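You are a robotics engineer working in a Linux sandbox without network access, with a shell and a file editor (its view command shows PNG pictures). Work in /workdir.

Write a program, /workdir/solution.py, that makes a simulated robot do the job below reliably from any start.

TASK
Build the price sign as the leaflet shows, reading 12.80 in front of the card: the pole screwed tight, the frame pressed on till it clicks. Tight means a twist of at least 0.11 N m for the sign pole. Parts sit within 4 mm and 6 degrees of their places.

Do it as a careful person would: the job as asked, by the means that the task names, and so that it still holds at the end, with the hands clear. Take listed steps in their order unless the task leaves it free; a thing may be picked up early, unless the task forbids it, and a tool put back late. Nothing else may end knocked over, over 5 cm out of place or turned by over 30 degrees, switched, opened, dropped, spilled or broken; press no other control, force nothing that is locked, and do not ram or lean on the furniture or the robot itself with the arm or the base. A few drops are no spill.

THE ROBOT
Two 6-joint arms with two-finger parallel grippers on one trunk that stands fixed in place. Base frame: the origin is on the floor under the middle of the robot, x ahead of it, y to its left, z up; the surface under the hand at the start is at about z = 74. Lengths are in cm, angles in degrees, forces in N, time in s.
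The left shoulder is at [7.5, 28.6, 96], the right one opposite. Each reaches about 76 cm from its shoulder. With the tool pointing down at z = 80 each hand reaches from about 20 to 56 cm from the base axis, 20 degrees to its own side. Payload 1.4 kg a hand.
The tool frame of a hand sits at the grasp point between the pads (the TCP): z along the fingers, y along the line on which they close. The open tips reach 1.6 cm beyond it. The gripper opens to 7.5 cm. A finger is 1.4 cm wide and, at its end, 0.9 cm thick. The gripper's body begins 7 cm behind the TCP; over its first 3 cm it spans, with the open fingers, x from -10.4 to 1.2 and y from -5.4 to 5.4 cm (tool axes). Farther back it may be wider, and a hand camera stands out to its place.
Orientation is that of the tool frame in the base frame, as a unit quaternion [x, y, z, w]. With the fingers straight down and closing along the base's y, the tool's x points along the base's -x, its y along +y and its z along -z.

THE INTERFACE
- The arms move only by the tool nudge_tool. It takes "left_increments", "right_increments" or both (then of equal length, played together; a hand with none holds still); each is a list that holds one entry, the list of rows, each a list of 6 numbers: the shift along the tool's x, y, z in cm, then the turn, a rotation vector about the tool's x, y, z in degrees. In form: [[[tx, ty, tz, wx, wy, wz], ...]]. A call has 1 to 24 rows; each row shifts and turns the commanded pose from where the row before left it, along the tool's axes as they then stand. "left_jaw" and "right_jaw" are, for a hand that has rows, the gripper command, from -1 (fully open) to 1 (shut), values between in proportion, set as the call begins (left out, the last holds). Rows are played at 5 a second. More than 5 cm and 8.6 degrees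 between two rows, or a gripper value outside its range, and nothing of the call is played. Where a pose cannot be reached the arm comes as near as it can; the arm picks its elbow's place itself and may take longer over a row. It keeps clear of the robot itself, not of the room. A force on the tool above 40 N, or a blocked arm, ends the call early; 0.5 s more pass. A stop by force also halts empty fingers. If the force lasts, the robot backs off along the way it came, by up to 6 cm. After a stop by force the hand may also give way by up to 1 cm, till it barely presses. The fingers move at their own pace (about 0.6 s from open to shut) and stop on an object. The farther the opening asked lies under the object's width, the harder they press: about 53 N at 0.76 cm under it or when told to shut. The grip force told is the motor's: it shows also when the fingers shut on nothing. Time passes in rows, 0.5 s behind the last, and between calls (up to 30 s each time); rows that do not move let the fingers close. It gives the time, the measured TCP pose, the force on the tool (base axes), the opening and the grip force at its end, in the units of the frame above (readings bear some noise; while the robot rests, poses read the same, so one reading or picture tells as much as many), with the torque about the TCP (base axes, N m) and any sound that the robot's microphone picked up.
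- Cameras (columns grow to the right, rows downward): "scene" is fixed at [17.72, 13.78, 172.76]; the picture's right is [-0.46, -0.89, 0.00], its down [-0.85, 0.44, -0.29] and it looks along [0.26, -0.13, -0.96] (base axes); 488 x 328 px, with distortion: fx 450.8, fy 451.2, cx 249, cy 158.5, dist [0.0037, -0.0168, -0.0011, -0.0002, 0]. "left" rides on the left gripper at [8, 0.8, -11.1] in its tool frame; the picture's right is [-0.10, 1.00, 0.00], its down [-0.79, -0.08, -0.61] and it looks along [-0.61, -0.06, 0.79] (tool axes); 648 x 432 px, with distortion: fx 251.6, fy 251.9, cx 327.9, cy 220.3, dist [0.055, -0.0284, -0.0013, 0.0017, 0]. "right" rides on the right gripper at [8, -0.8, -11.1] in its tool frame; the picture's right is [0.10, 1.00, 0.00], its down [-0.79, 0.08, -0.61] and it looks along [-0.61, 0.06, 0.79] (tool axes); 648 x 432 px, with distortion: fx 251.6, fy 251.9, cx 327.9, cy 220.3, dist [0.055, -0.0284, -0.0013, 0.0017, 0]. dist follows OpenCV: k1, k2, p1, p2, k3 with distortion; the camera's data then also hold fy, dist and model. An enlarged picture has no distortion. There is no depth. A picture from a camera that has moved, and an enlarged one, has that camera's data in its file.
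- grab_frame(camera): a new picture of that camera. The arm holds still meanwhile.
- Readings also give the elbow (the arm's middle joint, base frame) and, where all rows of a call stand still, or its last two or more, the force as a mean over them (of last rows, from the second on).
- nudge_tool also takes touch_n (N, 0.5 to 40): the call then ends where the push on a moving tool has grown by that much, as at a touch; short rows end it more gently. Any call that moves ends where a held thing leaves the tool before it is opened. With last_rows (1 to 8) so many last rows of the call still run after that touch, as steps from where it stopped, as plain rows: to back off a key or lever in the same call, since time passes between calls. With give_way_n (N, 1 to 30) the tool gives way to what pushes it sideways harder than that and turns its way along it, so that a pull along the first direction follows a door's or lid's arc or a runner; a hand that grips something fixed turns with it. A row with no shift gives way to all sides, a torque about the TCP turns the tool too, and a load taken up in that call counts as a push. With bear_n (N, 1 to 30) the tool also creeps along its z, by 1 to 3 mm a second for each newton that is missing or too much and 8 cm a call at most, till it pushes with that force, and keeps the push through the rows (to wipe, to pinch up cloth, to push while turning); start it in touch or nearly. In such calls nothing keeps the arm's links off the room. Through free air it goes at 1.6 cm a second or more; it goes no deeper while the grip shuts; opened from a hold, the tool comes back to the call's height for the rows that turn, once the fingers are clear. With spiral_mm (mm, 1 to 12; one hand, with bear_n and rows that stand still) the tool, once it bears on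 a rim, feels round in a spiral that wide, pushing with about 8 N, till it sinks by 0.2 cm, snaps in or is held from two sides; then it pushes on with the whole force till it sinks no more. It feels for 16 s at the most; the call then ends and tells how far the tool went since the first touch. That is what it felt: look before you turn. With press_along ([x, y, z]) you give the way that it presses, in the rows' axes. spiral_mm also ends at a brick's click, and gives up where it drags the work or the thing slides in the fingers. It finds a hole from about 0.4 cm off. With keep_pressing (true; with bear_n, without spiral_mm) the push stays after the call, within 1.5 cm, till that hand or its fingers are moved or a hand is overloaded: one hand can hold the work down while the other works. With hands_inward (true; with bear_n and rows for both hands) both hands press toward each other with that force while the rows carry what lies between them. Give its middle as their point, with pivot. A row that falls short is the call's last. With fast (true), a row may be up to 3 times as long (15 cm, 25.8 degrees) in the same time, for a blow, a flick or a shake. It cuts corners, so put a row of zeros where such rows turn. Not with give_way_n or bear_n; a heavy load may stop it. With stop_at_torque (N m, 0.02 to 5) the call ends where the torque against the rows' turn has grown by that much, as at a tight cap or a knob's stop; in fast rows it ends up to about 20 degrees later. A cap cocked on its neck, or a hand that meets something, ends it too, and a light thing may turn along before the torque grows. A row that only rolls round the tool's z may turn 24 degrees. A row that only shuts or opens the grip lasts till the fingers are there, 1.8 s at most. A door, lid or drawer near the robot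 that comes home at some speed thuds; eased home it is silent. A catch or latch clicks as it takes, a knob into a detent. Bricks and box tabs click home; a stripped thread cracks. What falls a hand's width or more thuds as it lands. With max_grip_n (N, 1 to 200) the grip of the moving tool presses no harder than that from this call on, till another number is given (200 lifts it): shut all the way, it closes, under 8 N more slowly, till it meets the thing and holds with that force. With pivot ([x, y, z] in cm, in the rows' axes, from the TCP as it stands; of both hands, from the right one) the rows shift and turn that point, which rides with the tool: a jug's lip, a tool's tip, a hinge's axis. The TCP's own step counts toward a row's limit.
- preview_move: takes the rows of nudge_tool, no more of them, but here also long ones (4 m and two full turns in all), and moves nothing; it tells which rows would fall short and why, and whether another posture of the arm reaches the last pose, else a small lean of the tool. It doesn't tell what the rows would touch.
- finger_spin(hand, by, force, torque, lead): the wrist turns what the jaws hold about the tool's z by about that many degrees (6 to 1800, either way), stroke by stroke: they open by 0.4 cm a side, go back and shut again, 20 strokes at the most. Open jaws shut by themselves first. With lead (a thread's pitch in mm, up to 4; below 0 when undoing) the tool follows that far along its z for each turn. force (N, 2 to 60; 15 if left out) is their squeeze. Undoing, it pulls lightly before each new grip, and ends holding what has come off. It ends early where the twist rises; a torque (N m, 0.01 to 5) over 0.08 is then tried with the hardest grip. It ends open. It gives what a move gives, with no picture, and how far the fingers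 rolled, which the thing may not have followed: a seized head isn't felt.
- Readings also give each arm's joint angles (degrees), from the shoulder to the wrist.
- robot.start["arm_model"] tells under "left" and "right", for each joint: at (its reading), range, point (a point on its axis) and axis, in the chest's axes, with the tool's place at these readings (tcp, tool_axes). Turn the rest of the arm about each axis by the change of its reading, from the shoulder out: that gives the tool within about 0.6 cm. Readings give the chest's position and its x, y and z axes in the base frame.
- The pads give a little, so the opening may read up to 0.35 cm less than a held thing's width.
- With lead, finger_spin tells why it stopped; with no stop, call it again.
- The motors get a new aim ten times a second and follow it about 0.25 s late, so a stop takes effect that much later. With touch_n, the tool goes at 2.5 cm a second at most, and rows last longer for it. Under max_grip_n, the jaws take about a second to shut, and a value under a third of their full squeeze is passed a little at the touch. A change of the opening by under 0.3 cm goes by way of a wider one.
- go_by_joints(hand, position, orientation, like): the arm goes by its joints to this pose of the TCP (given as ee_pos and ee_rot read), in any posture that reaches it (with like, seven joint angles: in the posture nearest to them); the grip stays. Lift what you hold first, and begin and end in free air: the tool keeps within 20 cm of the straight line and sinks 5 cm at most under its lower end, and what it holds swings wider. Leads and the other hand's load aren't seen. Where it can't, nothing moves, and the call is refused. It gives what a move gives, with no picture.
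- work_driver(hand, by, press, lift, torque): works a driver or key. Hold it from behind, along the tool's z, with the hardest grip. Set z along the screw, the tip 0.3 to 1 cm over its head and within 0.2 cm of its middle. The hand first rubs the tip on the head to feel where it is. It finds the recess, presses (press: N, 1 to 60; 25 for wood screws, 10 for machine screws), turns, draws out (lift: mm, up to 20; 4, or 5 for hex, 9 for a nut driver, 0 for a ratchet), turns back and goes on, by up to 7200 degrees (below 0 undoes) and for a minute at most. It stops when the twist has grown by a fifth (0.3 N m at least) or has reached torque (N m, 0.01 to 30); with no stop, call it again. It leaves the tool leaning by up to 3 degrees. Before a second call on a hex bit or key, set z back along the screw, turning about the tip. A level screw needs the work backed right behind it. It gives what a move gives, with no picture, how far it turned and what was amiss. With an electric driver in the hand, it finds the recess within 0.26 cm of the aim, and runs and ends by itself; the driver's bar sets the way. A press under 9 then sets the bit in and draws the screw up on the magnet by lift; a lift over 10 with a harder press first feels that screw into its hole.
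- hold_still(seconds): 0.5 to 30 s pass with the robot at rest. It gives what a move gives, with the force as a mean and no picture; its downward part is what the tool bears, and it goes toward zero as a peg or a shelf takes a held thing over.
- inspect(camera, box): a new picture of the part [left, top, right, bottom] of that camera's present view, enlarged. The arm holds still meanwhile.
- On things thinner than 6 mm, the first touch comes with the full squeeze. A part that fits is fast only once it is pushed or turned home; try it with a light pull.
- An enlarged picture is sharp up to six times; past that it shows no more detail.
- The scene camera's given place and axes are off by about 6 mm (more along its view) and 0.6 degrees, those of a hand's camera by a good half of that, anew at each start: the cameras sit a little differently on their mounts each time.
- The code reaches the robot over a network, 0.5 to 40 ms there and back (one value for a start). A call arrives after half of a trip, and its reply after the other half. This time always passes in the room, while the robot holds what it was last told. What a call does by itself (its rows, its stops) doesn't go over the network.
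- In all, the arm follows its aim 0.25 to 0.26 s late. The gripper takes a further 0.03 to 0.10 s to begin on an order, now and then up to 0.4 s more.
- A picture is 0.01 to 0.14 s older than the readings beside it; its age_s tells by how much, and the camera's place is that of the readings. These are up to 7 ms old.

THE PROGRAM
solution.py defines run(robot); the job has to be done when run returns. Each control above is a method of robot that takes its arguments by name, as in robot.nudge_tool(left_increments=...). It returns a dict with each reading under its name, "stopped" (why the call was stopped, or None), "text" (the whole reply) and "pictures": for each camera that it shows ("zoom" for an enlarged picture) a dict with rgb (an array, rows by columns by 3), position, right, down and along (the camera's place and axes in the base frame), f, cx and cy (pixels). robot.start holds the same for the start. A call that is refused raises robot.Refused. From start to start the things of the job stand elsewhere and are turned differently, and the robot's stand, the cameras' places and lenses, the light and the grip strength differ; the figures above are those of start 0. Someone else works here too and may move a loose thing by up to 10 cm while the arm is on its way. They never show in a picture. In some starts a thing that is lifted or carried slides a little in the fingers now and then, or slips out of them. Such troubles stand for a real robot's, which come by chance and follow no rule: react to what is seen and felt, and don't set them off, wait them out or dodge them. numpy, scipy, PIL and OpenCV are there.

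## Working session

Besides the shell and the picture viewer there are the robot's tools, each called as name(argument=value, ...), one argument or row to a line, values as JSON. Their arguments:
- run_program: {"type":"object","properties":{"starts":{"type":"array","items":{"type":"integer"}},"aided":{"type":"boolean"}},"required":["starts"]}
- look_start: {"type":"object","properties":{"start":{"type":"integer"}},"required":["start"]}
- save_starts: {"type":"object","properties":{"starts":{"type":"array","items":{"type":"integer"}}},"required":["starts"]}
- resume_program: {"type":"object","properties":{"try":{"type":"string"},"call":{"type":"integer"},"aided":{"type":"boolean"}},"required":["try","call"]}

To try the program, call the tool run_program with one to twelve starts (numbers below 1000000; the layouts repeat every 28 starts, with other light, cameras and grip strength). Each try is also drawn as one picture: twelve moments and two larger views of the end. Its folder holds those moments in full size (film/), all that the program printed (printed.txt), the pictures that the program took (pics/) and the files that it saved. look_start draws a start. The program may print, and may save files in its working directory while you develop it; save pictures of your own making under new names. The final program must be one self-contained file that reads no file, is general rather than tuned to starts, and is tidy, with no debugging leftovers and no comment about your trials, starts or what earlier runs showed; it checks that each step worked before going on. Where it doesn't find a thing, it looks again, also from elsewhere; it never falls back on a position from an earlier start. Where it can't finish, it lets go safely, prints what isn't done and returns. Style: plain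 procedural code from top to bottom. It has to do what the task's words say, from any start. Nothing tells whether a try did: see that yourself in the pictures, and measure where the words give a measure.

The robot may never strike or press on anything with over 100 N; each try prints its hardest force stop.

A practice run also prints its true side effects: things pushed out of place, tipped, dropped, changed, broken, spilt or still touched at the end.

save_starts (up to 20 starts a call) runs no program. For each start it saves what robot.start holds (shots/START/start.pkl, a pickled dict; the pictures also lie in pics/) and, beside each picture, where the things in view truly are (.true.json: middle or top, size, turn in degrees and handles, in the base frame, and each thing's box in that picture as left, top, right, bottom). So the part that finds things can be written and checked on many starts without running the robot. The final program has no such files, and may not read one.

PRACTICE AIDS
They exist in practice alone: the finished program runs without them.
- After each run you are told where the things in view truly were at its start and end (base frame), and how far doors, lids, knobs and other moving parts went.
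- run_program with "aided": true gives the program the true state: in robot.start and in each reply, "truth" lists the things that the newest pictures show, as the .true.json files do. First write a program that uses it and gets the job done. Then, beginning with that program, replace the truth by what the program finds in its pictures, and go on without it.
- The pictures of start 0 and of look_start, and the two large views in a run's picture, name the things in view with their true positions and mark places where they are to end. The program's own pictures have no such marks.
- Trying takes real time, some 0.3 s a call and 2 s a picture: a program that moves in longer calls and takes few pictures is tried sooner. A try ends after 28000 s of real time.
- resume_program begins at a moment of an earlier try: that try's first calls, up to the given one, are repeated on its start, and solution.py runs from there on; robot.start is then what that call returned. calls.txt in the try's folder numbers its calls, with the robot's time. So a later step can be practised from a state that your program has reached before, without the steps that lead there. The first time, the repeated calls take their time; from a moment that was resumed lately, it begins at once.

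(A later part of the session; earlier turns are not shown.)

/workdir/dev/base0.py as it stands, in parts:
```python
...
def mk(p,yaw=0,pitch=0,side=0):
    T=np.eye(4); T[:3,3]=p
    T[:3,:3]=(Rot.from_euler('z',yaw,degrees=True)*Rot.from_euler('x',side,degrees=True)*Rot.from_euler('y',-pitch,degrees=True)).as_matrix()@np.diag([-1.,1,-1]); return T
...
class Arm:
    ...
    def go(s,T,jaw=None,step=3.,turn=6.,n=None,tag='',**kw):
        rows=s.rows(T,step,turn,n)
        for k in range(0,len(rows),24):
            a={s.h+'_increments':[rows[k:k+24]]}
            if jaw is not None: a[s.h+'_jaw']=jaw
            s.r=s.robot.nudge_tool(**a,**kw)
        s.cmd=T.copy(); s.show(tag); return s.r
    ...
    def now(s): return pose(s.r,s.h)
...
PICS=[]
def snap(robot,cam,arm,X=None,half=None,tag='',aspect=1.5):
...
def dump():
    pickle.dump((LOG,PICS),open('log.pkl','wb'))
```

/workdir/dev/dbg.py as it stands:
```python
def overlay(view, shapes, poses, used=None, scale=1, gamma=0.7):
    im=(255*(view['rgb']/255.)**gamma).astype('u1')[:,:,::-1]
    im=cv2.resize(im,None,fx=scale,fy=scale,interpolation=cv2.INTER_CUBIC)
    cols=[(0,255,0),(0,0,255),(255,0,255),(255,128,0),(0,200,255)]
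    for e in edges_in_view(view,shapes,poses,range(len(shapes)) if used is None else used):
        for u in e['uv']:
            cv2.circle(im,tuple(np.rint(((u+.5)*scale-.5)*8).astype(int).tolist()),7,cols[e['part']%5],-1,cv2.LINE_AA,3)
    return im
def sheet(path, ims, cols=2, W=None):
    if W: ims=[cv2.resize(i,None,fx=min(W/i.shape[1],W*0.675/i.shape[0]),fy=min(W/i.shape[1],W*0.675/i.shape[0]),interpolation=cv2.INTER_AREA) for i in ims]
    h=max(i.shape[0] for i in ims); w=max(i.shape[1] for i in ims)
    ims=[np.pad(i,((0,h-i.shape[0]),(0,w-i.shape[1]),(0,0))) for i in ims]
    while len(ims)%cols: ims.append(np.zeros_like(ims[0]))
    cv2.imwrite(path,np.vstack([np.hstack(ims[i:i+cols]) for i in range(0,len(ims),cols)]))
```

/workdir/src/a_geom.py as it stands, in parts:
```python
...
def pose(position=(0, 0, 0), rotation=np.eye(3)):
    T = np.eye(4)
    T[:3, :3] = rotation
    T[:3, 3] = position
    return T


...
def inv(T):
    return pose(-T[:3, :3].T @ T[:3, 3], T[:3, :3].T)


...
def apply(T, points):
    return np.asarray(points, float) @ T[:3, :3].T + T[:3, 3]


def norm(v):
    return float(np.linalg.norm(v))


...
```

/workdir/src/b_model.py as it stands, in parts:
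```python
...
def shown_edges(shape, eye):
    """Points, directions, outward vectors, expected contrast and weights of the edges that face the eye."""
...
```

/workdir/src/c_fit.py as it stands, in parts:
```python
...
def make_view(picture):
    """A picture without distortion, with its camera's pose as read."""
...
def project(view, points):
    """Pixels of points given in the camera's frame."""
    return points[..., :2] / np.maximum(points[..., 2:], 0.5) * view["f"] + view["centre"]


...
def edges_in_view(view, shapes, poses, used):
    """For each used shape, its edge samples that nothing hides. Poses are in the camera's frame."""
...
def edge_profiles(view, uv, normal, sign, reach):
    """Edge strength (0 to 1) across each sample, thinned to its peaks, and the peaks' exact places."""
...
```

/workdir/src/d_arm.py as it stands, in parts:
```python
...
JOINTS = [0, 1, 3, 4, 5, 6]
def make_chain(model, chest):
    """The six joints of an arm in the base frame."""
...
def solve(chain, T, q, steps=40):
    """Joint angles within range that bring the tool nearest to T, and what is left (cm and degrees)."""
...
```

```bash
cd /workdir && cat > dev/t8.py <<'E'
import pickle
for f in ['src/a_geom.py','src/d_arm.py']: exec(open(f).read())
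np.set_printoptions(precision=2,suppress=True,linewidth=170)
for run in ['007_start0','007_start9']:
  LOG,P=pickle.load(open(f'runs/{run}/log.pkl','rb')); st=pickle.load(open(f'runs/{run}/start.pkl','rb'))
  if run=='007_start0': print({k:v for k,v in st.items() if k not in('pictures','arm_model','truth','text')}); print({k:v for k,v in st['pictures']['left'].items() if k!='rgb'}); print(st['arm_model']['left'])
  chest=pose(st['chest position'],np.array(st['chest axes']).T)
  for h in ['left']:
    ch=make_chain(st['arm_model'][h],chest); prev=np.array(st[h+'_joint angles'])[JOINTS]
    for tag,hh,cmd,r in LOG:
        if hh!=h: continue
        q=np.array(r[h+'_joint angles'])[JOINTS]
        T=pose(r[h+'_ee_pos'],Rotation.from_quat(r[h+'_ee_rot']).as_matrix())
        qr,_=solve(ch,T,q); qc,m=solve(ch,cmd,q)
        print(h,'move',np.round(q-prev).astype(int),'lag',qc-qr,'%.2f'%m, 'rd',qr-q); prev=q
E
python3 dev/t8.py
```

```text
{'stopped': None, 'clock': 0.0, 'left_ee_pos': [26.32, 7.25, 100.79], 'left_ee_rot': [0.001, 1.0, -0.006, 0.001], 'left_force': [-0.6, -0.9, 0.2], 'left_wrist_torque': [-0.03, -0.01, 0.01], 'left_finger_gap': 7.48, 'left_grip_force': 0.0, 'left_joint angles': [42.4, 14.0, 0.0, 82.5, 83.0, 89.6, 42.3], 'left_elbow': [12.21, 24.42, 121.78], 'right_ee_pos': [29.46, -15.86, 101.54], 'right_ee_rot': [0.001, 1.0, 0.004, 0.002], 'right_force': [0.8, -0.7, -0.9], 'right_wrist_torque': [-0.02, 0.02, 0.01], 'right_finger_gap': 7.48, 'right_grip_force': 0.1, 'right_joint angles': [26.7, 8.9, 0.0, 86.9, 83.8, 89.7, 26.9], 'right_elbow': [11.33, -27.22, 121.8], 'chest position': [-0.0, -0.0, 95.99], 'chest axes': [[1.0, 0.0, 0.0], [0.0, 1.0, 0.0], [0.0, 0.0, 1.0]]}
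{'position': array([ 18.27,   8.12, 111.73]), 'right': array([ 0.1 ,  1.  , -0.01]), 'down': array([ 0.79, -0.07,  0.61]), 'along': array([ 0.61, -0.07, -0.79]), 'f': 251.6, 'cx': 327.9, 'cy': 220.3, 'fy': 251.9, 'dist': array([ 0.06, -0.03, -0.  ,  0.  ,  0.  ]), 'model': 'radial', 'age_s': 0.047}
{'at': [42.42, 13.95, 0.0, 82.51, 83.02, 89.56, 42.33], 'range': [[-148.0, 173.0], [-88.0, 118.0], [0.0, 0.0], [2.0, 175.0], [-88.0, 88.0], [2.0, 178.0], [-118.0, 118.0]], 'point': [[6.0, 30.0, -4.09], [7.47, 28.65, 0.0], [7.47, 28.65, 0.0], [12.17, 24.35, 25.62], [30.64, 7.48, 28.83], [33.61, 4.77, 21.46], [30.7, 7.39, 17.9]], 'axis': [[0.0, 0.0, -1.0], [0.6746, 0.7382, 0.0], [0.0, 0.0, 0.0], [0.6746, 0.7382, 0.0], [0.6746, 0.7382, 0.0], [0.7381, -0.6746, 0.0091], [-0.0015, 0.0118, 0.9999]], 'slides': [False, False, False, False, False, False, False], 'tcp': [26.32, 7.24, 4.79], 'tool_axes': [[-1.0, 0.0017, -0.0016], [0.0017, 0.9999, -0.0118], [0.0015, -0.0118, -0.9999]]}
left move [-40  10   7 -15  -3 -22] lag [-0.04  0.07 -0.02 -0.03 -0.4  -0.12] 0.00 rd [-0.01  0.08 -0.14  0.13 -0.04  0.03]
left move [0 0 0 0 0 0] lag [-0.16  0.13 -0.22 -0.   -0.37 -0.12] 0.00 rd [ 0.   -0.08 -0.04 -0.    0.03  0.03]
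left move [  30   17  -35   16   -5 -117] lag [-0.06  0.37 -0.46  0.73 -0.29 -0.49] 0.00 rd [ 0.04  0.01 -0.11  0.13  0.04  0.1 ]
left move [0 0 0 0 0 0] lag [ 0.04  0.37 -0.4   0.43 -0.16 -0.22] 0.00 rd [-0.05  0.    0.06  0.01  0.01 -0.07]
left move [-14 -15  31  -8   6  86] lag [-0.03 -0.11 -0.01 -0.05  0.26  0.28] 0.00 rd [-0.01 -0.15  0.11 -0.07 -0.02 -0.04]
left move [0 0 0 0 0 0] lag [-0.07 -0.29  0.15 -0.27  0.16  0.38] 0.00 rd [ 0.03  0.02 -0.05  0.06 -0.02 -0.04]
left move [24 -9  9 -6 18 35] lag [-0.02 -0.22 -0.24  0.13  0.13  0.27] 0.00 rd [ 0.03  0.02  0.01  0.11 -0.02 -0.14]
left move [0 0 0 0 0 0] lag [ 0.05 -0.17 -0.27  0.28  0.16  0.25] 0.00 rd [-0.04 -0.04 -0.05  0.06 -0.05 -0.02]
left move [-30   1  -4  15 -12  30] lag [-0.06  0.17 -0.1   0.06 -0.24  0.46] 0.00 rd [ 0.06 -0.02  0.01  0.05  0.08 -0.03]
left move [0 0 0 0 0 0] lag [-0.06  0.17 -0.1   0.06 -0.24  0.46] 0.00 rd [-0.04 -0.02  0.01  0.05 -0.02  0.07]
left move [ 38  19 -35  -2   8  20] lag [ 0.16  0.26 -0.32  0.65  0.24  0.21] 0.00 rd [-0.01  0.    0.07 -0.05  0.04 -0.09]
left move [0 0 0 0 0 0] lag [ 0.19  0.22 -0.33  0.56  0.29  0.23] 0.00 rd [-0.04 -0.06 -0.01  0.04 -0.01 -0.1 ]
left move [ -1   0   5 -13  -6 -16] lag [-0.19  0.02 -0.27 -0.01 -0.34 -0.12] 0.00 rd [ 0.03 -0.   -0.    0.01 -0.04  0.07]
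left move [0 0 0 0 0 0] lag [-0.06  0.18 -0.39  0.15 -0.19 -0.12] 0.00 rd [-0.1  -0.05  0.12 -0.15 -0.09  0.07]
left move [-32 -29  39   3 -11  28] lag [-0.16 -0.16 -0.2   0.24 -0.    0.15] 0.00 rd [-0.06  0.01  0.04  0.02 -0.07 -0.02]
left move [0 0 0 0 0 0] lag [-0.24 -0.14 -0.2   0.3  -0.1   0.13] 0.00 rd [ 0.02 -0.01  0.04  0.06  0.03 -0.  ]
left move [  -9   30  -41   13   -8 -139] lag [-0.06  1.69 -2.74  2.24  0.04 -0.46] 0.70 rd [-0.01  0.04  0.02  0.06 -0.12  0.05]
left move [0 0 0 0 0 0] lag [-0.14  1.62 -2.65  2.19 -0.12 -0.59] 0.70 rd [ 0.07  0.01 -0.07  0.01  0.14  0.08]
left move [ 18 -31  48 -25  15  89] lag [ 0.34 -0.15  0.03 -0.24  0.32  0.29] 0.00 rd [-0.05  0.03 -0.09  0.07 -0.05  0.09]
left move [0 0 0 0 0 0] lag [ 0.33 -0.16  0.02 -0.22  0.32  0.4 ] 0.00 rd [-0.04  0.05 -0.09  0.05 -0.06 -0.02]
left move [  14   41  -56   11    4 -118] lag [ 0.1   0.68 -0.95  0.71 -0.26 -0.2 ] 0.00 rd [ 0.   -0.05  0.11 -0.14 -0.06 -0.01]
left move [0 0 0 0 0 0] lag [ 0.07  0.63 -0.77  0.62 -0.38 -0.37] 0.00 rd [ 0.02  0.11 -0.07  0.05  0.07  0.06]
left move [-26 -19  22   9 -10  55] lag [-0.1  -0.19 -0.3   0.45 -0.22  0.05] 0.00 rd [-0.02 -0.06 -0.01 -0.02 -0.03  0.01]
left move [0 0 0 0 0 0] lag [-0.18 -0.24 -0.23  0.45 -0.33 -0.03] 0.00 rd [-0.04  0.09 -0.08  0.08 -0.01  0.1 ]
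left move [32  9 -7  0  6 66] lag [-0.09  0.89 -1.05  0.72  0.26 -0.24] 0.00 rd [-0.02  0.   -0.    0.05 -0.02 -0.02]
left move [0 0 0 0 0 0] lag [-0.04  0.54 -0.63  0.41  0.32 -0.18] 0.00 rd [ 0.02  0.04 -0.09  0.05  0.02  0.02]
left move [-23  13 -17   4 -14 -47] lag [ 0.22  1.11 -2.24  3.3  -0.24 -0.16] 0.42 rd [-0.03  0.01 -0.15  0.1   0.01  0.02]
left move [0 0 0 0 0 0] lag [ 0.14  1.31 -2.5   3.48 -0.13 -0.1 ] 0.42 rd [-0.06 -0.09  0.11 -0.08  0.01  0.06]
left move [-16 -41  58 -32   6  57] lag [-0.06  0.18 -0.36  0.03  0.27  0.23] 0.00 rd [-0.04 -0.02 -0.02 -0.05 -0.06 -0.1 ]
left move [0 0 0 0 0 0] lag [-0.12  0.05 -0.24 -0.12  0.21  0.19] 0.00 rd [ 0.02  0.   -0.04  0.1  -0.    0.04]
left move [ 18  28 -44  33  24 -29] lag [ 0.02  0.41 -0.43  0.3   0.   -0.37] 0.00 rd [ 0.02 -0.03  0.02  0.02  0.02  0.02]
left move [0 0 0 0 0 0] lag [ 0.03  0.5  -0.52  0.41 -0.04 -0.34] 0.00 rd [ 0.   -0.02  0.11  0.01  0.06 -0.01]
left move [-19 -33  39 -15 -23 -48] lag [ 0.    0.13 -0.21  0.33 -0.27 -0.36] 0.00 rd [-0.04  0.02 -0.09  0.05 -0.12 -0.03]
left move [0 0 0 0 0 0] lag [-0.08  0.11 -0.21  0.38 -0.38 -0.44] 0.00 rd [-0.06  0.05 -0.1   0.1  -0.01  0.05]
left move [ 22  12   0 -22  -3  25] lag [-0.05  0.6  -0.97  0.24 -0.12 -0.08] 0.00 rd [ 0.04 -0.02 -0.03  0.06  0.09  0.01]
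left move [0 0 0 0 0 0] lag [ 0.    0.62 -0.98  0.22 -0.11 -0.03] 0.00 rd [-0.01  0.06 -0.03  0.09 -0.02 -0.04]
left move [ -6  32 -50  34  -2  40] lag [-0.19  1.1  -1.86  1.39 -0.27  0.03] 0.00 rd [-0.03 -0.02  0.03 -0.02 -0.08  0.  ]
left move [0 0 0 0 0 0] lag [-0.25  1.12 -1.79  1.37 -0.42 -0.04] 0.00 rd [ 0.03  0.07 -0.14  0.1   0.07  0.07]
left move [ -1 -27  44 -19  11 -46] lag [-0.47 -0.14 -0.3   0.09 -0.19 -0.78] 0.00 rd [-0.02  0.02 -0.08  0.07  0.02  0.1 ]
left move [0 0 0 0 0 0] lag [-0.23  0.02 -0.56  0.1   0.04 -0.54] 0.00 rd [-0.06 -0.14  0.08 -0.04 -0.12 -0.05]
left move [ 30   2 -14   0   1 -11] lag [ 0.09  0.39 -0.3   0.32 -0.1  -0.39] 0.00 rd [ 0.03  0.02 -0.05 -0.01  0.07 -0.02]
left move [0 0 0 0 0 0] lag [-0.04  0.43 -0.41  0.37 -0.11 -0.43] 0.00 rd [-0.04 -0.03  0.06 -0.07 -0.02  0.01]
left move [-39   6 -10   3  -9  26] lag [-0.08  1.22 -1.53  1.13 -0.39  0.09] 0.00 rd [-0.01  0.05 -0.06  0.09  0.01 -0.  ]
left move [0 0 0 0 0 0] lag [-0.08  1.32 -1.66  1.27 -0.41  0.08] 0.00 rd [-0.   -0.05  0.06 -0.05  0.03  0.11]
left move [-47 -20  26   6   8 -39] lag [ 0.32  0.27 -0.49  0.37  0.38 -0.03] 0.00 rd [-0.01 -0.03  0.02 -0.05 -0.08  0.04]
left move [-46   4  17 -19  -3 -28] lag [ 0.03  0.5  -0.95 -0.07 -0.59  0.08] 0.00 rd [ 0.01 -0.06 -0.04 -0.07  0.03  0.02]
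left move [0 0 0 0 0 0] lag [-0.02  0.51 -0.94 -0.09 -0.59  0.02] 0.00 rd [ 0.07  0.02 -0.05 -0.05  0.03 -0.03]
left move [  36    9  -22   10   -6 -109] lag [-0.04  0.29 -0.29  0.32 -0.34 -0.25] 0.00 rd [ 0.    0.   -0.04  0.03  0.09  0.05]
left move [0 0 0 0 0 0] lag [ 0.05  0.29 -0.35  0.32 -0.08 -0.06] 0.00 rd [ 0.01 -0.    0.11 -0.07 -0.07 -0.14]
left move [-19 -10  21  -2   6  86] lag [-0.01 -0.17  0.03 -0.19  0.13  0.14] 0.00 rd [ 0.02  0.15 -0.08  0.08  0.    0.02]
left move [0 0 0 0 0 0] lag [-0.01 -0.02 -0.11  0.02  0.24  0.13] 0.00 rd [ 0.02  0.01  0.06 -0.04 -0.01  0.12]
left move [ 38  14 -26  15  19  51] lag [ 0.02  1.3  -2.02  0.75  0.06  0.42] 0.40 rd [-0.    0.02 -0.12  0.05 -0.08  0.12]
left move [0 0 0 0 0 0] lag [ 0.04  1.36 -1.83  0.68  0.05  0.46] 0.40 rd [-0.02  0.06 -0.11  0.02  0.02  0.07]
left move [-26  -3  10 -22   3 -76] lag [ 0.04  0.42 -0.73  0.08 -0.52 -0.16] 0.00 rd [ 0.01 -0.05  0.12 -0.12  0.05 -0.01]
left move [0 0 0 0 0 0] lag [ 0.02  0.43 -0.72  0.05 -0.52 -0.18] 0.00 rd [ 0.03 -0.07  0.11 -0.09  0.05  0.02]
left move [ 20 -45  44  -9 -24 -50] lag [ 0.24  0.08  0.19  0.23 -0.34  0.11] 0.00 rd [-0.02 -0.01 -0.05  0.06 -0.02  0.09]
left move [0 0 0 0 0 0] lag [ 0.16  0.1   0.18  0.21 -0.34  0.19] 0.00 rd [ 0.05 -0.03  0.06 -0.03  0.08  0.01]
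left move [-31  26 -25  23  14 109] lag [-0.15  0.06 -0.05  0.06 -0.36  0.19] 0.00 rd [ 0.08  0.1   0.03 -0.    0.01  0.04]
left move [0 0 0 0 0 0] lag [-0.17  0.16 -0.12  0.17 -0.3   0.3 ] 0.00 rd [-0.    0.01 -0.01 -0.12  0.04  0.03]
left move [ 39  13 -22  -5   2  49] lag [ 0.16  0.57 -0.79  0.07  0.39  0.27] 0.00 rd [-0.06 -0.03 -0.01 -0.04 -0.03  0.01]
left move [0 0 0 0 0 0] lag [ 0.17  0.59 -0.64  0.12  0.5   0.41] 0.00 rd [-0.08 -0.05  0.03  0.01 -0.04 -0.14]
left move [ -2   2   2 -13 -10 -31] lag [ 0.25  0.2   0.01 -0.21  0.17  0.3 ] 0.00 rd [ 0.03  0.01 -0.01 -0.08 -0.03 -0.01]
left move [0 0 0 0 0 0] lag [ 0.12  0.24 -0.01 -0.24 -0.02  0.2 ] 0.00 rd [-0.04 -0.03  0.11 -0.15 -0.04 -0.01]
left move [-34 -15  18  15  -4  -9] lag [-0.13  0.25 -0.53  0.59 -0.62 -0.21] 0.00 rd [-0.06  0.06 -0.08  0.1   0.07  0.06]
left move [0 0 0 0 0 0] lag [-0.02  0.32 -0.59  0.63 -0.52 -0.2 ] 0.00 rd [-0.07  0.1  -0.02  0.07 -0.03  0.05]
left move [  13    5   -2  -23   -5 -131] lag [-0.11  0.09  0.06 -0.37 -0.39 -0.2 ] 0.00 rd [-0.03  0.09 -0.04  0.07  0.01  0.02]
left move [0 0 0 0 0 0] lag [-0.12  0.23 -0.13 -0.16 -0.43 -0.22] 0.00 rd [-0.02 -0.05  0.05 -0.13 -0.06 -0.05]
left move [-27  14 -22  27  -6  43] lag [-0.13 -0.04  0.22  0.11 -0.24  0.06] 0.00 rd [-0.06 -0.09  0.09 -0.09 -0.04 -0.  ]
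left move [0 0 0 0 0 0] lag [-0.19  0.    0.26  0.23 -0.39  0.13] 0.00 rd [-0.   -0.03  0.05 -0.01  0.11 -0.07]
left move [ 34  20 -26   5  10  69] lag [ 0.28  0.13  0.5  -0.27  0.19  0.57] 0.00 rd [ 0.02 -0.01  0.04 -0.03  0.04  0.08]
left move [0 0 0 0 0 0] lag [ 0.32 -0.01  0.61 -0.46  0.29  0.52] 0.00 rd [-0.03  0.02 -0.08  0.05 -0.06  0.14]
left move [-15 -53  68 -24   6  25] lag [ 0.44 -0.45  0.44 -0.07  0.07  0.87] 0.00 rd [-0.03  0.13 -0.02  0.    0.08  0.01]
left move [0 0 0 0 0 0] lag [ 0.52 -0.31  0.36 -0.01  0.27  0.93] 0.00 rd [-0.01 -0.01 -0.03 -0.06 -0.03 -0.06]
left move [ -5  41 -56  26 -14 -75] lag [-0.06  0.34 -0.3  -0.02 -0.13 -0.09] 0.00 rd [ 0.    0.03 -0.04  0.    0.11  0.04]
left move [0 0 0 0 0 0] lag [ 0.04  0.47 -0.48  0.36 -0.07 -0.13] 0.00 rd [ 0.   -0.09  0.13 -0.18 -0.05  0.07]
left move [ 24   2   3 -16  14  69] lag [ 0.01  0.23  0.02 -0.27  0.05  0.39] 0.00 rd [-0.    0.13 -0.13  0.19  0.03  0.13]
left move [0 0 0 0 0 0] lag [ 0.09  0.28 -0.05 -0.2   0.3   0.34] 0.00 rd [ 0.02  0.08 -0.06  0.02 -0.03 -0.02]
left move [-31 -19  23   4  -7 -62] lag [-0.14 -0.49  0.26  0.48 -0.33 -0.35] 0.00 rd [-0.03 -0.01 -0.02 -0.06  0.08 -0.03]
left move [0 0 0 0 0 0] lag [-0.14 -0.43  0.18  0.5  -0.33 -0.45] 0.00 rd [-0.04  0.03 -0.04  0.02 -0.03 -0.03]
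left move [50  3  4 -8  8 -6] lag [ 0.1   0.38 -0.62  0.08  0.07 -0.15] 0.00 rd [ 0.06  0.04 -0.02  0.    0.08  0.03]
left move [0 0 0 0 0 0] lag [ 0.06  0.45 -0.65  0.18  0.16 -0.02] 0.00 rd [-0.   -0.03  0.02 -0.   -0.01 -0.  ]
left move [-44  15 -31  17  13  55] lag [ 0.16  0.13 -0.08  0.55  0.38  0.74] 0.00 rd [-0.02 -0.08  0.06 -0.05 -0.   -0.12]
left move [0 0 0 0 0 0] lag [-0.   -0.01  0.13  0.36  0.28  0.33] 0.00 rd [ 0.05  0.07 -0.16  0.14 -0.   -0.01]
left move [  6  -1  15  -9 -30 -32] lag [ 0.29  0.41  0.1  -0.27 -0.33 -0.15] 0.00 rd [ 0.04 -0.06  0.14 -0.09 -0.    0.02]
left move [0 0 0 0 0 0] lag [ 0.32  0.37  0.17 -0.41 -0.33 -0.11] 0.00 rd [ 0.   -0.01  0.08 -0.05 -0.01 -0.03]
left move [-20 -35  40 -24   6  56] lag [-0.14 -0.08  0.24 -0.44  0.07  0.34] 0.00 rd [-0.08  0.1  -0.11  0.1   0.02 -0.06]
left move [0 0 0 0 0 0] lag [-0.06  0.04  0.09 -0.26  0.15  0.36] 0.00 rd [-0.06 -0.12  0.13 -0.08 -0.06 -0.08]
left move [ 40  25 -27  29  19   8] lag [-0.14  0.52 -0.54  0.3   0.13  0.21] 0.00 rd [-0.05  0.1  -0.1   0.03 -0.03  0.01]
left move [0 0 0 0 0 0] lag [-0.04  0.51 -0.52  0.3   0.12  0.19] 0.00 rd [-0.05  0.12 -0.13  0.13 -0.02  0.03]
left move [-74 -12   3  -7 -11 -88] lag [-0.2  -0.33  0.86 -0.08 -0.25 -0.2 ] 0.00 rd [ 0.03 -0.   -0.02 -0.02  0.05  0.04]
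```

```bash
cd /workdir && cat > dev/t9.py <<'E'
import pickle
for f in ['src/a_geom.py','src/b_model.py','src/c_fit.py','dev/dbg.py']: exec(open(f).read())
LOG,P=pickle.load(open('runs/008_start0/log.pkl','rb'))
ims=[]
for i,p in enumerate(P):
    print(i,p['cam'],p['tag'],p['rgb'].shape,round(p['f']),p['read'][p['cam']+'_finger_gap'])
    ims.append(overlay(make_view(p),[],[]))
sheet('dev/a.png',ims[:12],3,500)
E
python3 dev/t9.py
```

```text
0 left stud (436, 648, 3) 834 3.84
1 left lifted (432, 648, 3) 252 0.72Traceback (most recent call last):
  File "/workdir/dev/t9.py", line 6, in <module>
    print(i,p['cam'],p['tag'],p['rgb'].shape,round(p['f']),p['read'][p['cam']+'_finger_gap'])
                                                           ~~~~~~~~~^^^^^^^^^^^^^^^^^^^^^^^^
TypeError: 'NoneType' object is not subscriptable
```

View /workdir/dev/a.png

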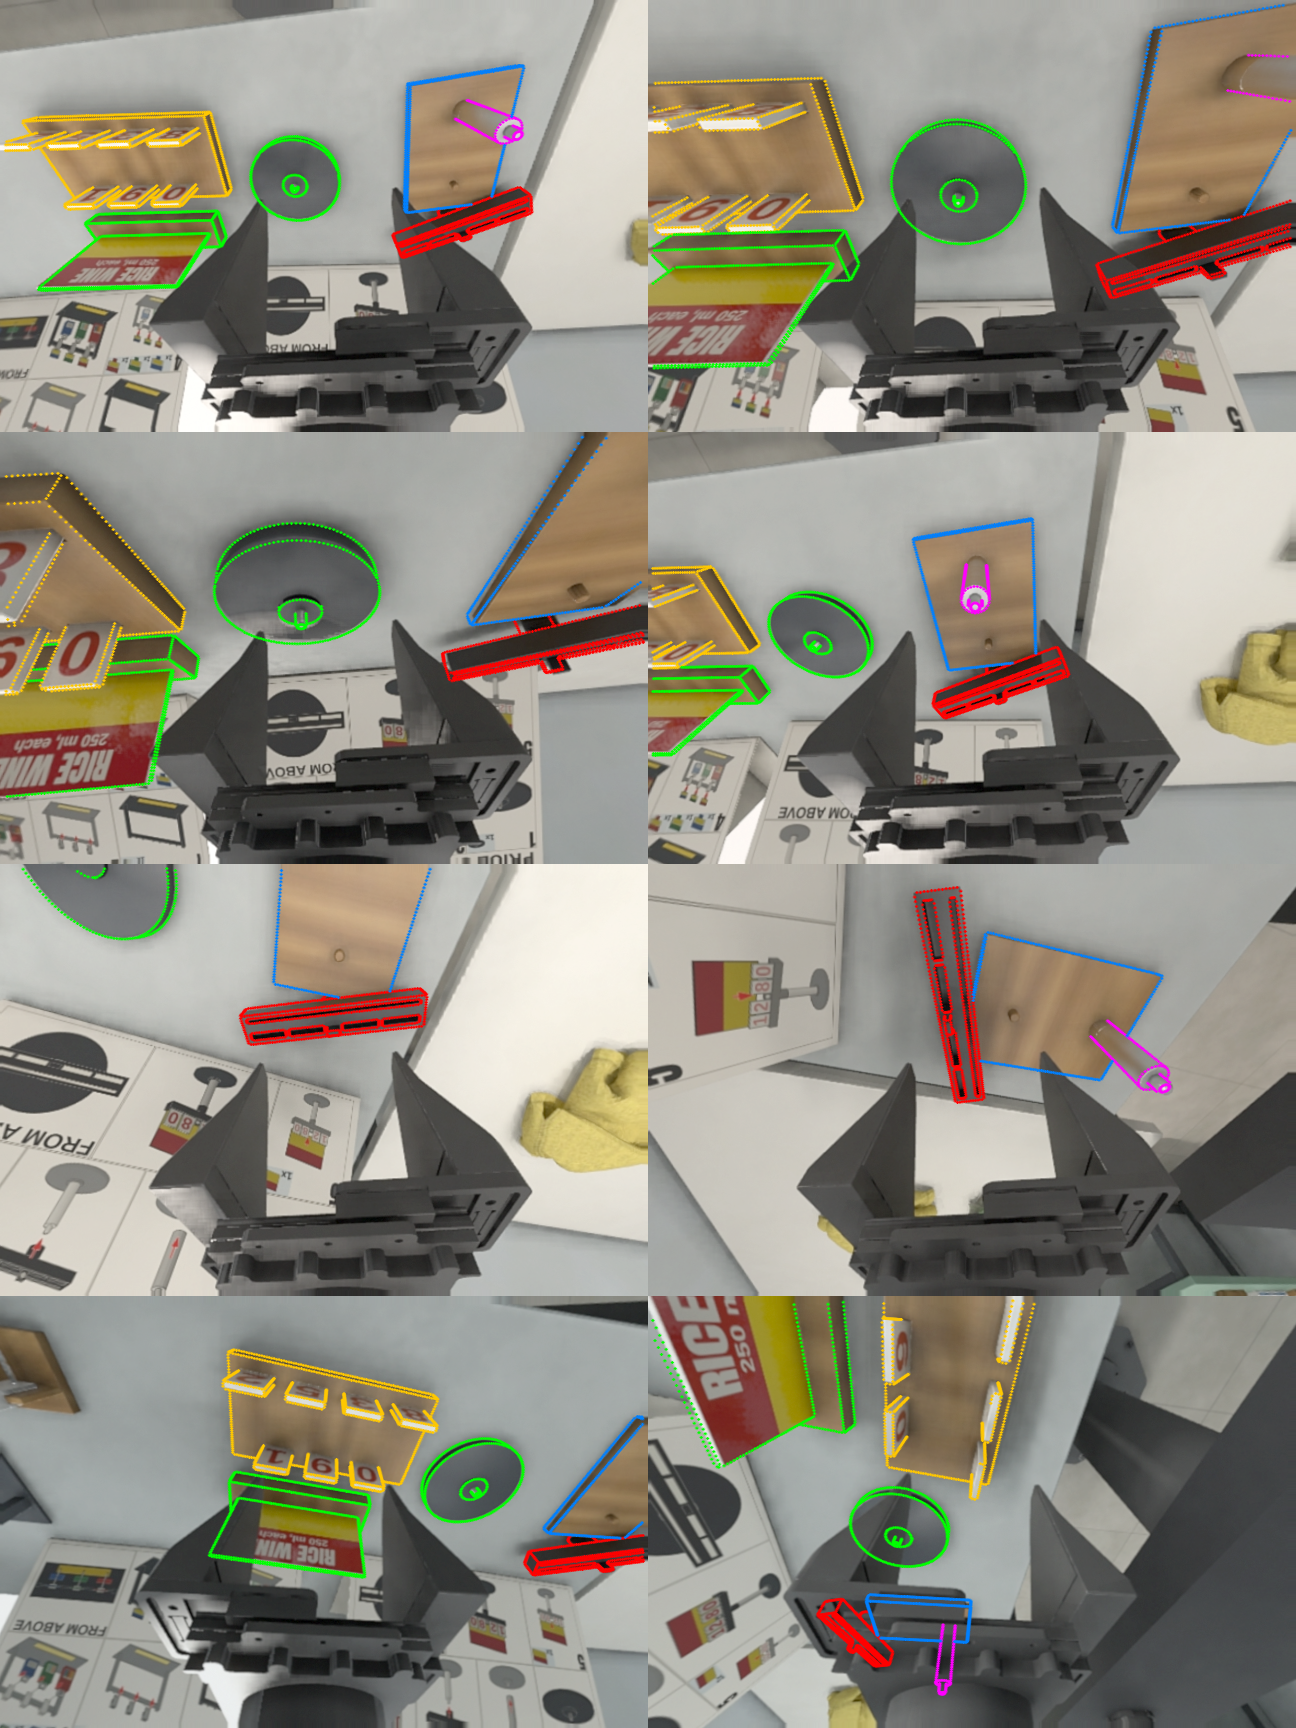

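```bash
cd /workdir && cat > dev/t9.py <<'E'
import pickle
for f in ['src/a_geom.py','src/b_model.py','src/c_fit.py','dev/dbg.py']: exec(open(f).read())
LOG,P=pickle.load(open('runs/008_start0/log.pkl','rb'))
ims=[]
for i,p in enumerate(P):
    print(i,p['cam'],p['tag'],p['rgb'].shape,round(p['f']),p['read'] and p['read'][p['cam']+'_finger_gap'])
    ims.append(overlay(make_view(p),[],[]))
sheet('dev/a.png',ims[:12],3,480)
E
python3 dev/t9.py
```

```text
0 left stud (436, 648, 3) 834 3.84
1 left lifted (432, 648, 3) 252 0.72
2 scene finger (327, 488, 3) 1367 None
3 scene finger (327, 488, 3) 2717 None
4 scene finger (327, 488, 3) 1302 None
5 left finger (436, 648, 3) 755 7.43
```

```bash
cd /workdir && cat > solution.py <<'E'
E
cat dev/base0.py > solution.py; cat >> solution.py <<'E'

def run(robot):
    L,R=Arm(robot,'left'),Arm(robot,'right')
    for a in (L,R):
        for jaw in (-1,0,0.6,1):
            a.go(a.cmd,jaw=jaw,n=6)
            snap(robot,a.h,a,tag='full')
            snap(robot,a.h,a,X=(a.now()@[0,0,0.5,1])[:3],half=4.2 if jaw<0 else 2.6,tag='tips')
    # right camera looks at the left fingers from the side
    L.go(mk([36,8,92],0),jaw=0.2)
    R.go(mk([34,-10,94],90,0,45),jaw=-1)
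    snap(robot,'right',R,tag='cross'); PICS[-1]['other']=L.now()
    snap(robot,'right',R,X=(L.now()@[-2,0,-2,1])[:3],half=7,tag='cross'); PICS[-1]['other']=L.now()
    L.go(mk([36,8,92],-90),jaw=0.2)
    snap(robot,'right',R,X=(L.now()@[-2,0,-2,1])[:3],half=7,tag='cross'); PICS[-1]['other']=L.now()
    dump()
E
```

```text
(no output)
```

run_program(
  starts=[0,9,17],
)

```text
start 0: the program ran to its end; ended at 23 s after 30 calls; force stops 0; side effects: none; picture: runs/009_start0/film.png
truly, at the start (base frame, cm): number one tile middle [40.9, -19.6, 77.6], turned -94.0 degrees; number two tile middle [33.6, -21.7, 77.6], turned -94.0 degrees; number eight tile middle [34.7, -6.1, 77.6], turned -94.0 degrees; number zero tile middle [41.7, -9.3, 77.6], turned -94.0 degrees; rice wine card middle [48.8, -16.7, 80.5], turned -94.0 degrees; sign pole middle [35.7, 26.3, 80.4], turned -87.0 degrees; number frame middle [50.5, 27.6, 77.0], turned 111.0 degrees; number five tile middle [33.9, -16.5, 77.6], turned -94.0 degrees; number three tile middle [34.3, -11.3, 77.6], turned -94.0 degrees; number nine tile middle [41.3, -14.4, 77.6], turned -94.0 degrees; tile holder middle [37.7, -14.2, 75.0], turned -94.0 degrees; sign foot middle [43.1, 5.5, 75.6], turned -90.0 degrees; card holder middle [48.9, -16.7, 75.2], turned -94.0 degrees; peg board middle [40.7, 26.6, 75.2], turned -87.0 degrees; display hook middle [34.4, -45.1, 78.7], turned -90.0 degrees; display hook middle [34.4, -50.5, 78.7], turned -90.0 degrees
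truly, at the end (base frame, cm): number one tile middle [40.9, -19.6, 77.6], turned -94.0 degrees; number two tile middle [33.6, -21.7, 77.6], turned -94.0 degrees; number eight tile middle [34.7, -6.1, 77.6], turned -94.0 degrees; number zero tile middle [41.7, -9.3, 77.6], turned -94.0 degrees; rice wine card middle [48.8, -16.7, 80.5], turned -94.0 degrees; sign pole middle [35.7, 26.3, 80.4], turned -87.0 degrees; number frame middle [50.5, 27.6, 77.0], turned 111.0 degrees; sign foot middle [43.1, 5.5, 75.6], turned -90.0 degrees; number five tile middle [33.9, -16.5, 77.6], turned -94.0 degrees; number three tile middle [34.3, -11.3, 77.6], turned -94.0 degrees; number nine tile middle [41.3, -14.4, 77.6], turned -94.0 degrees; tile holder middle [37.7, -14.2, 75.0], turned -94.0 degrees; peg board middle [40.7, 26.6, 75.2], turned -87.0 degrees; card holder middle [48.9, -16.7, 75.2], turned -94.0 degrees; leaflet middle [69.5, 12.8, 87.3], turned -94.0 degrees; display hook middle [34.4, -45.1, 78.7], turned -90.0 degrees

start 9: the program ran to its end; ended at 23 s after 30 calls; force stops 0; side effects: none; picture: runs/009_start9/film.png
truly, at the start (base frame, cm): number one tile middle [38.5, -17.9, 77.6], turned -96.0 degrees; number two tile middle [31.1, -19.7, 77.6], turned -96.0 degrees; number eight tile middle [32.8, -4.2, 77.6], turned -96.0 degrees; number zero tile middle [39.7, -7.5, 77.6], turned -96.0 degrees; rice wine card middle [47.1, -8.2, 80.5], turned -93.0 degrees; sign pole middle [36.4, 31.8, 80.4], turned -104.0 degrees; number frame middle [45.6, 29.4, 78.2], turned -104.0 degrees; number five tile middle [31.6, -14.5, 77.6], turned -96.0 degrees; number nine tile middle [39.1, -12.7, 77.6], turned -96.0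 degrees; number three tile middle [32.2, -9.3, 77.6], turned -96.0 degrees; tile holder middle [35.5, -12.3, 75.0], turned -96.0 degrees; card holder middle [47.1, -8.2, 75.2], turned -93.0 degrees; display hook middle [29.4, -40.1, 78.7], turned -90.0 degrees; sign foot middle [38.1, 10.5, 75.6], turned -90.0 degrees; display hook middle [29.4, -45.5, 78.7], turned -90.0 degrees; hook holder middle [31.4, -45.5, 76.8], turned -90.0 degrees
truly, at the end (base frame, cm): number one tile middle [38.5, -17.9, 77.6], turned -96.0 degrees; number two tile middle [31.1, -19.7, 77.6], turned -96.0 degrees; number eight tile middle [32.8, -4.2, 77.6], turned -96.0 degrees; number zero tile middle [39.7, -7.5, 77.6], turned -96.0 degrees; rice wine card middle [47.1, -8.2, 80.5], turned -93.0 degrees; sign pole middle [36.4, 31.8, 80.4], turned -104.0 degrees; number frame middle [45.6, 29.4, 78.2], turned -104.0 degrees; sign foot middle [38.1, 10.5, 75.6], turned -90.0 degrees; number five tile middle [31.6, -14.5, 77.6], turned -96.0 degrees; number nine tile middle [39.1, -12.7, 77.6], turned -96.0 degrees; number three tile middle [32.2, -9.3, 77.6], turned -96.0 degrees; tile holder middle [35.5, -12.3, 75.0], turned -96.0 degrees; card holder middle [47.1, -8.2, 75.2], turned -93.0 degrees; peg board middle [41.2, 30.6, 75.2], turned -104.0 degrees; leaflet middle [63.4, 16.5, 87.3], turned -92.0 degrees; display hook middle [29.4, -40.1, 78.7], turned -90.0 degrees

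start 17: the program ran to its end; ended at 22 s after 30 calls; force stops 0; side effects: none; picture: runs/009_start17/film.png
truly, at the start (base frame, cm): number one tile middle [32.1, -28.6, 77.6], turned -100.0 degrees; number two tile middle [24.6, -29.9, 77.6], turned -100.0 degrees; number eight tile middle [27.4, -14.5, 77.6], turned -100.0 degrees; number zero tile middle [34.0, -18.4, 77.6], turned -100.0 degrees; rice wine card middle [43.3, -26.2, 80.5], turned -82.0 degrees; sign pole middle [23.7, 19.9, 80.4], turned -76.0 degrees; number frame middle [34.5, 23.7, 78.2], turned 151.0 degrees; number nine tile middle [33.1, -23.5, 77.6], turned -100.0 degrees; number three tile middle [26.4, -19.6, 77.6], turned -100.0 degrees; number five tile middle [25.5, -24.8, 77.6], turned -100.0 degrees; tile holder middle [29.5, -22.8, 75.0], turned -100.0 degrees; sign foot middle [33.1, 0.5, 75.6], turned -90.0 degrees; card holder middle [43.4, -26.2, 75.2], turned -82.0 degrees; peg board middle [28.6, 21.1, 75.2], turned -76.0 degrees; display hook middle [24.4, -50.1, 78.7], turned -90.0 degrees; leaflet middle [61.7, -41.5, 87.3], turned -90.0 degrees
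truly, at the end (base frame, cm): number one tile middle [32.1, -28.6, 77.6], turned -100.0 degrees; number two tile middle [24.6, -29.9, 77.6], turned -100.0 degrees; number eight tile middle [27.4, -14.5, 77.6], turned -100.0 degrees; number zero tile middle [34.0, -18.4, 77.6], turned -100.0 degrees; rice wine card middle [43.3, -26.2, 80.5], turned -82.0 degrees; sign pole middle [23.7, 19.9, 80.4], turned -76.0 degrees; number frame middle [34.5, 23.7, 78.2], turned 151.0 degrees; number nine tile middle [33.1, -23.5, 77.6], turned -100.0 degrees; number three tile middle [26.4, -19.6, 77.6], turned -100.0 degrees; sign foot middle [33.1, 0.5, 75.6], turned -90.0 degrees; number five tile middle [25.5, -24.8, 77.6], turned -100.0 degrees; tile holder middle [29.5, -22.8, 75.0], turned -100.0 degrees; peg board middle [28.6, 21.1, 75.2], turned -76.0 degrees; card holder middle [43.4, -26.2, 75.2], turned -82.0 degrees; leaflet middle [61.7, 8.6, 87.3], turned -90.0 degrees; leaflet middle [61.7, -41.5, 87.3], turned -90.0 degrees
```

```bash
cd /workdir && cat > dev/t9.py <<'E'
import pickle
for f in ['src/a_geom.py','src/b_model.py','src/c_fit.py','dev/dbg.py']: exec(open(f).read())
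LOG,P=pickle.load(open('runs/009_start0/log.pkl','rb'))
sheet('dev/a.png',[overlay(make_view(P[i]),[],[],gamma=.5) for i in (1,5,7,6,17,18)],2,648)
E
python3 dev/t9.py
```

```text
(no output)
```

View /workdir/dev/a.png

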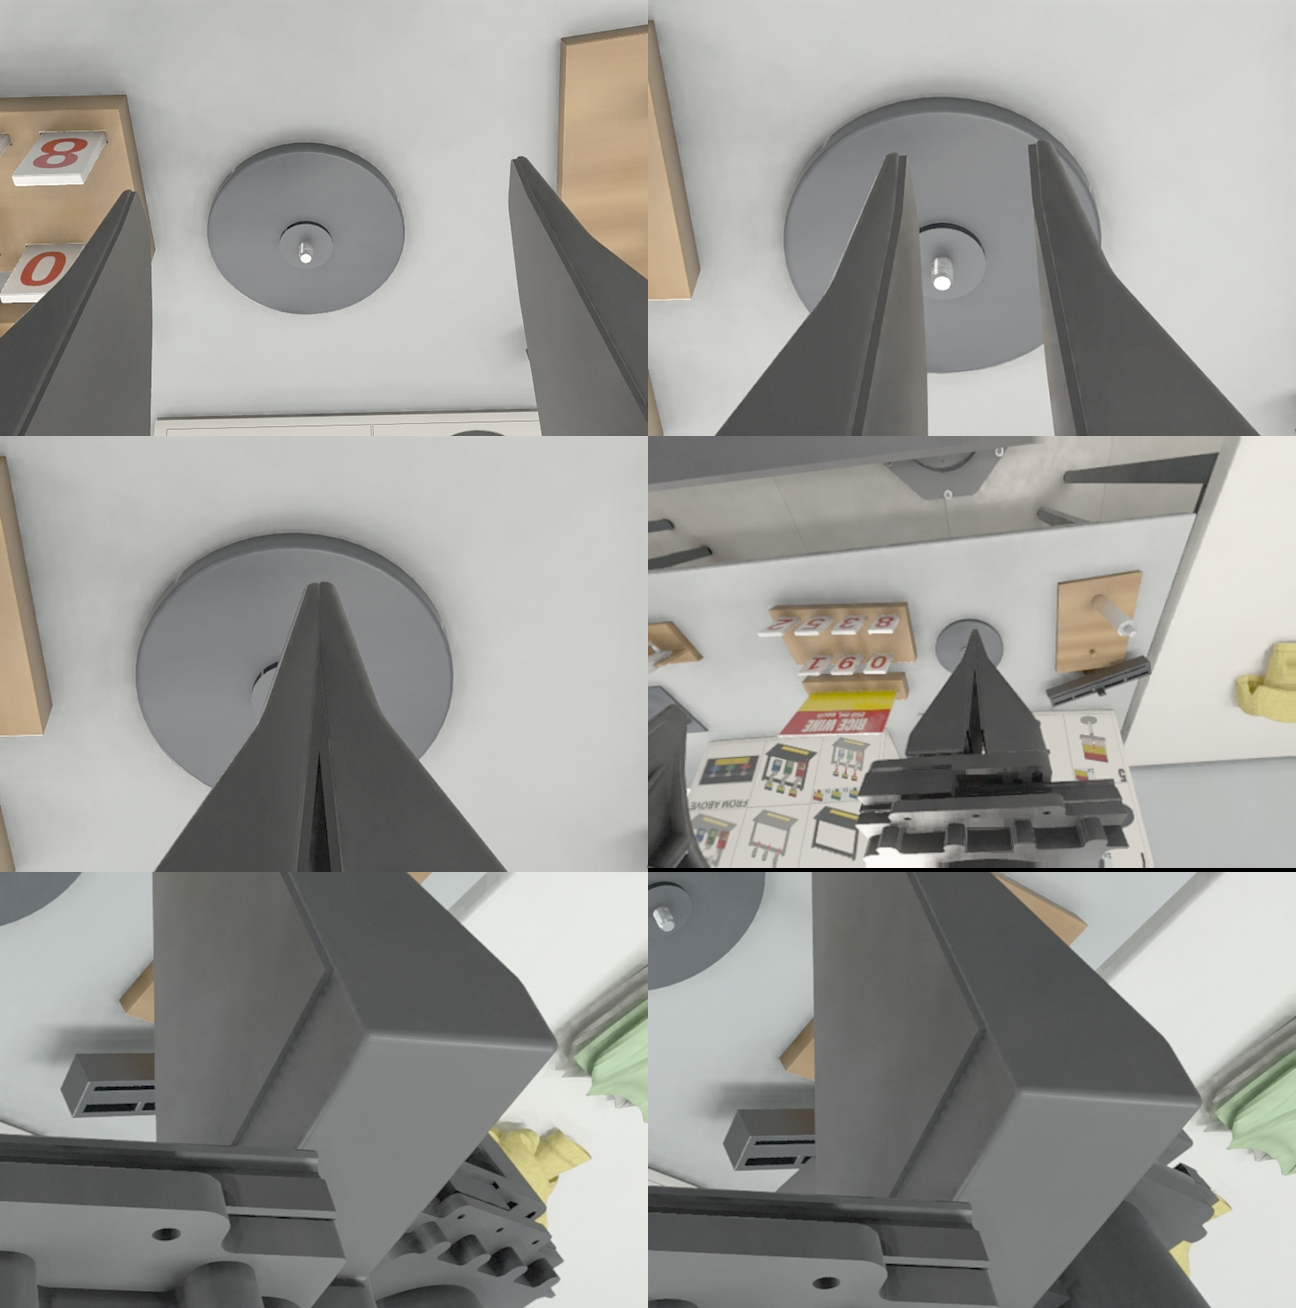

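```bash
cd /workdir && cat > dev/bundle.py <<'E'
def bundle(build, p0, sp, items, groups, sg, stages=(12,8,5,4,3,3), verbose=True):
    """items: dicts with view, group, place(g)->poses, used. groups: initial vectors; sg: prior sigma per group."""
    p=np.array(p0,float); n=len(p); g0=[np.array(g,float) for g in groups]; g=[x.copy() for x in g0]
    off=np.cumsum([n]+[len(x) for x in g]); N=off[-1]
    for far in stages:
        sh=build(p); shd=[build(p+1e-5*e) for e in np.eye(n)]; data=[]
        for it in items:
            v=it['view']; gi=it['group']; P=it['place'](g[gi]); used=it.get('used',range(len(sh)))
            E=edges_in_view(v,sh,P,used); Pd=[it['place'](g[gi]+1e-4*e) for e in np.eye(len(g[gi]))]
            for e in E:
                if not len(e['uv']): continue
                k=e['part']; eye=inv(P[k])[:3,3]; base=shown_edges(sh[k],eye)
                idx=np.array([np.argmin(np.abs(base[:,:3]-q).sum(1)) for q in e['points']])
                Jp=np.zeros((len(idx),n))
                for j,s in enumerate(shd):
                    b=shown_edges(s[k],eye)
                    if b.shape==base.shape: Jp[:,j]=((project(v,apply(P[k],b[idx,:3]))-e['uv'])*e['normal']).sum(1)*1e5
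                Jg=np.stack([((project(v,apply(Q[k],e['points']))-e['uv'])*e['normal']).sum(1)*1e4 for Q in Pd],1)
                G,S=edge_profiles(v,e['uv'],e['normal'],e['sign'],far)
                data.append((gi,np.c_[Jp,Jg],G,S,e['weight']))
        x=np.zeros(N); prior=np.concatenate([sp]+list(sg)); cur=np.concatenate([p-p0]+[a-b for a,b in zip(g,g0)])
        for sigma in np.geomspace(max(1,far/2.5),max(1,far/6),6):
            H=np.diag(1/prior**2); b=-(cur+x)/prior**2; tot=0; hit=0; rs=[]
            for gi,J,G,S,W in data:
                ix=np.r_[np.arange(n),np.arange(off[gi],off[gi+1])]
                miss=S-(J@x[ix])[:,None]; like=G*np.exp(-.5*(miss/sigma)**2); t=like.sum(1)
                tr=W*t/(t+.15)/sigma**2*.25; r=(like*miss).sum(1)/(t+1e-9)
                H[np.ix_(ix,ix)]+=(J*tr[:,None]).T@J; b[ix]+=J.T@(tr*r); tot+=W.sum(); hit+=(W*like.max(1)).sum(); rs.append(r[t>.3])
            x+=np.linalg.solve(H,b)
        p=p+x[:n]; g=[a+x[off[i]:off[i+1]] for i,a in enumerate(g)]
        if verbose: print(far,'match %.3f rms %.2f'%(hit/tot,np.concatenate(rs).std()),p)
    return p,np.sqrt(np.diag(np.linalg.inv(H))[:n]),g
E
cat > dev/t10.py <<'E'
import pickle,glob
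for f in ['src/a_geom.py','src/b_model.py','src/c_fit.py','dev/dbg.py','dev/bundle.py']: exec(open(f).read())
np.set_printoptions(precision=2,suppress=True,linewidth=170)
LOG,P=pickle.load(open('runs/009_start0/log.pkl','rb'))
def toolof(r,h): return pose(r[h+'_ee_pos'],Rotation.from_quat(r[h+'_ee_rot']).as_matrix())
def ray(i,uv,s):
    p=P[i]; v=make_view(p); M=inv(toolof(p['read'],'left'))@v['read']; gap=p['read']['left_finger_gap']
    d=M[:3,:3]@np.r_[(np.array(uv)-v['centre'])/v['f'],1]; o=M[:3,3]-[0,s*gap/2,0]
    return o*[1,s,1],d*[1,s,1]/norm(d)
def tri(rs):
    A=sum(np.eye(3)-np.outer(d,d) for o,d in rs); b=sum((np.eye(3)-np.outer(d,d))@o for o,d in rs); return np.linalg.solve(A,b)
print('T1',tri([ray(1,(514,160),1),ray(5,(382,146),1)]),tri([ray(1,(135,192),-1),ray(5,(258,156),-1)]))
print('K',tri([ray(1,(590,238),1),ray(5,(464,275),1)]),tri([ray(1,(72,270),-1),ray(5,(180,292),-1)]))
for s,pts in((1,[(509,207),(540,436)]),(-1,[(151,255),(151,436)])):
  for uv in pts:
    o,d=ray(1,uv,s); print('inner',s,o+d*(0.05-o[1])/d[1])
for s,uv in((1,(1043-648,749-436)),(-1,(906-648,750-436))):
    o,d=ray(6,uv,s); print('base',o+d*(-5.7-o[2])/d[2])
E
python3 dev/t10.py
```

```text
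T1 [ 0.42 -0.03  1.36] [0.44 0.07 1.32]
K [ 0.3   0.73 -1.14] [ 0.07  0.92 -0.69]
inner 1 [-1.03  0.05  1.83]
inner 1 [-3.83  0.05 -1.96]
inner -1 [-0.99  0.05  1.08]
inner -1 [-3.24  0.05 -1.84]
base [-0.58  2.37 -5.7 ]
base [-0.14  2.66 -5.7 ]
```

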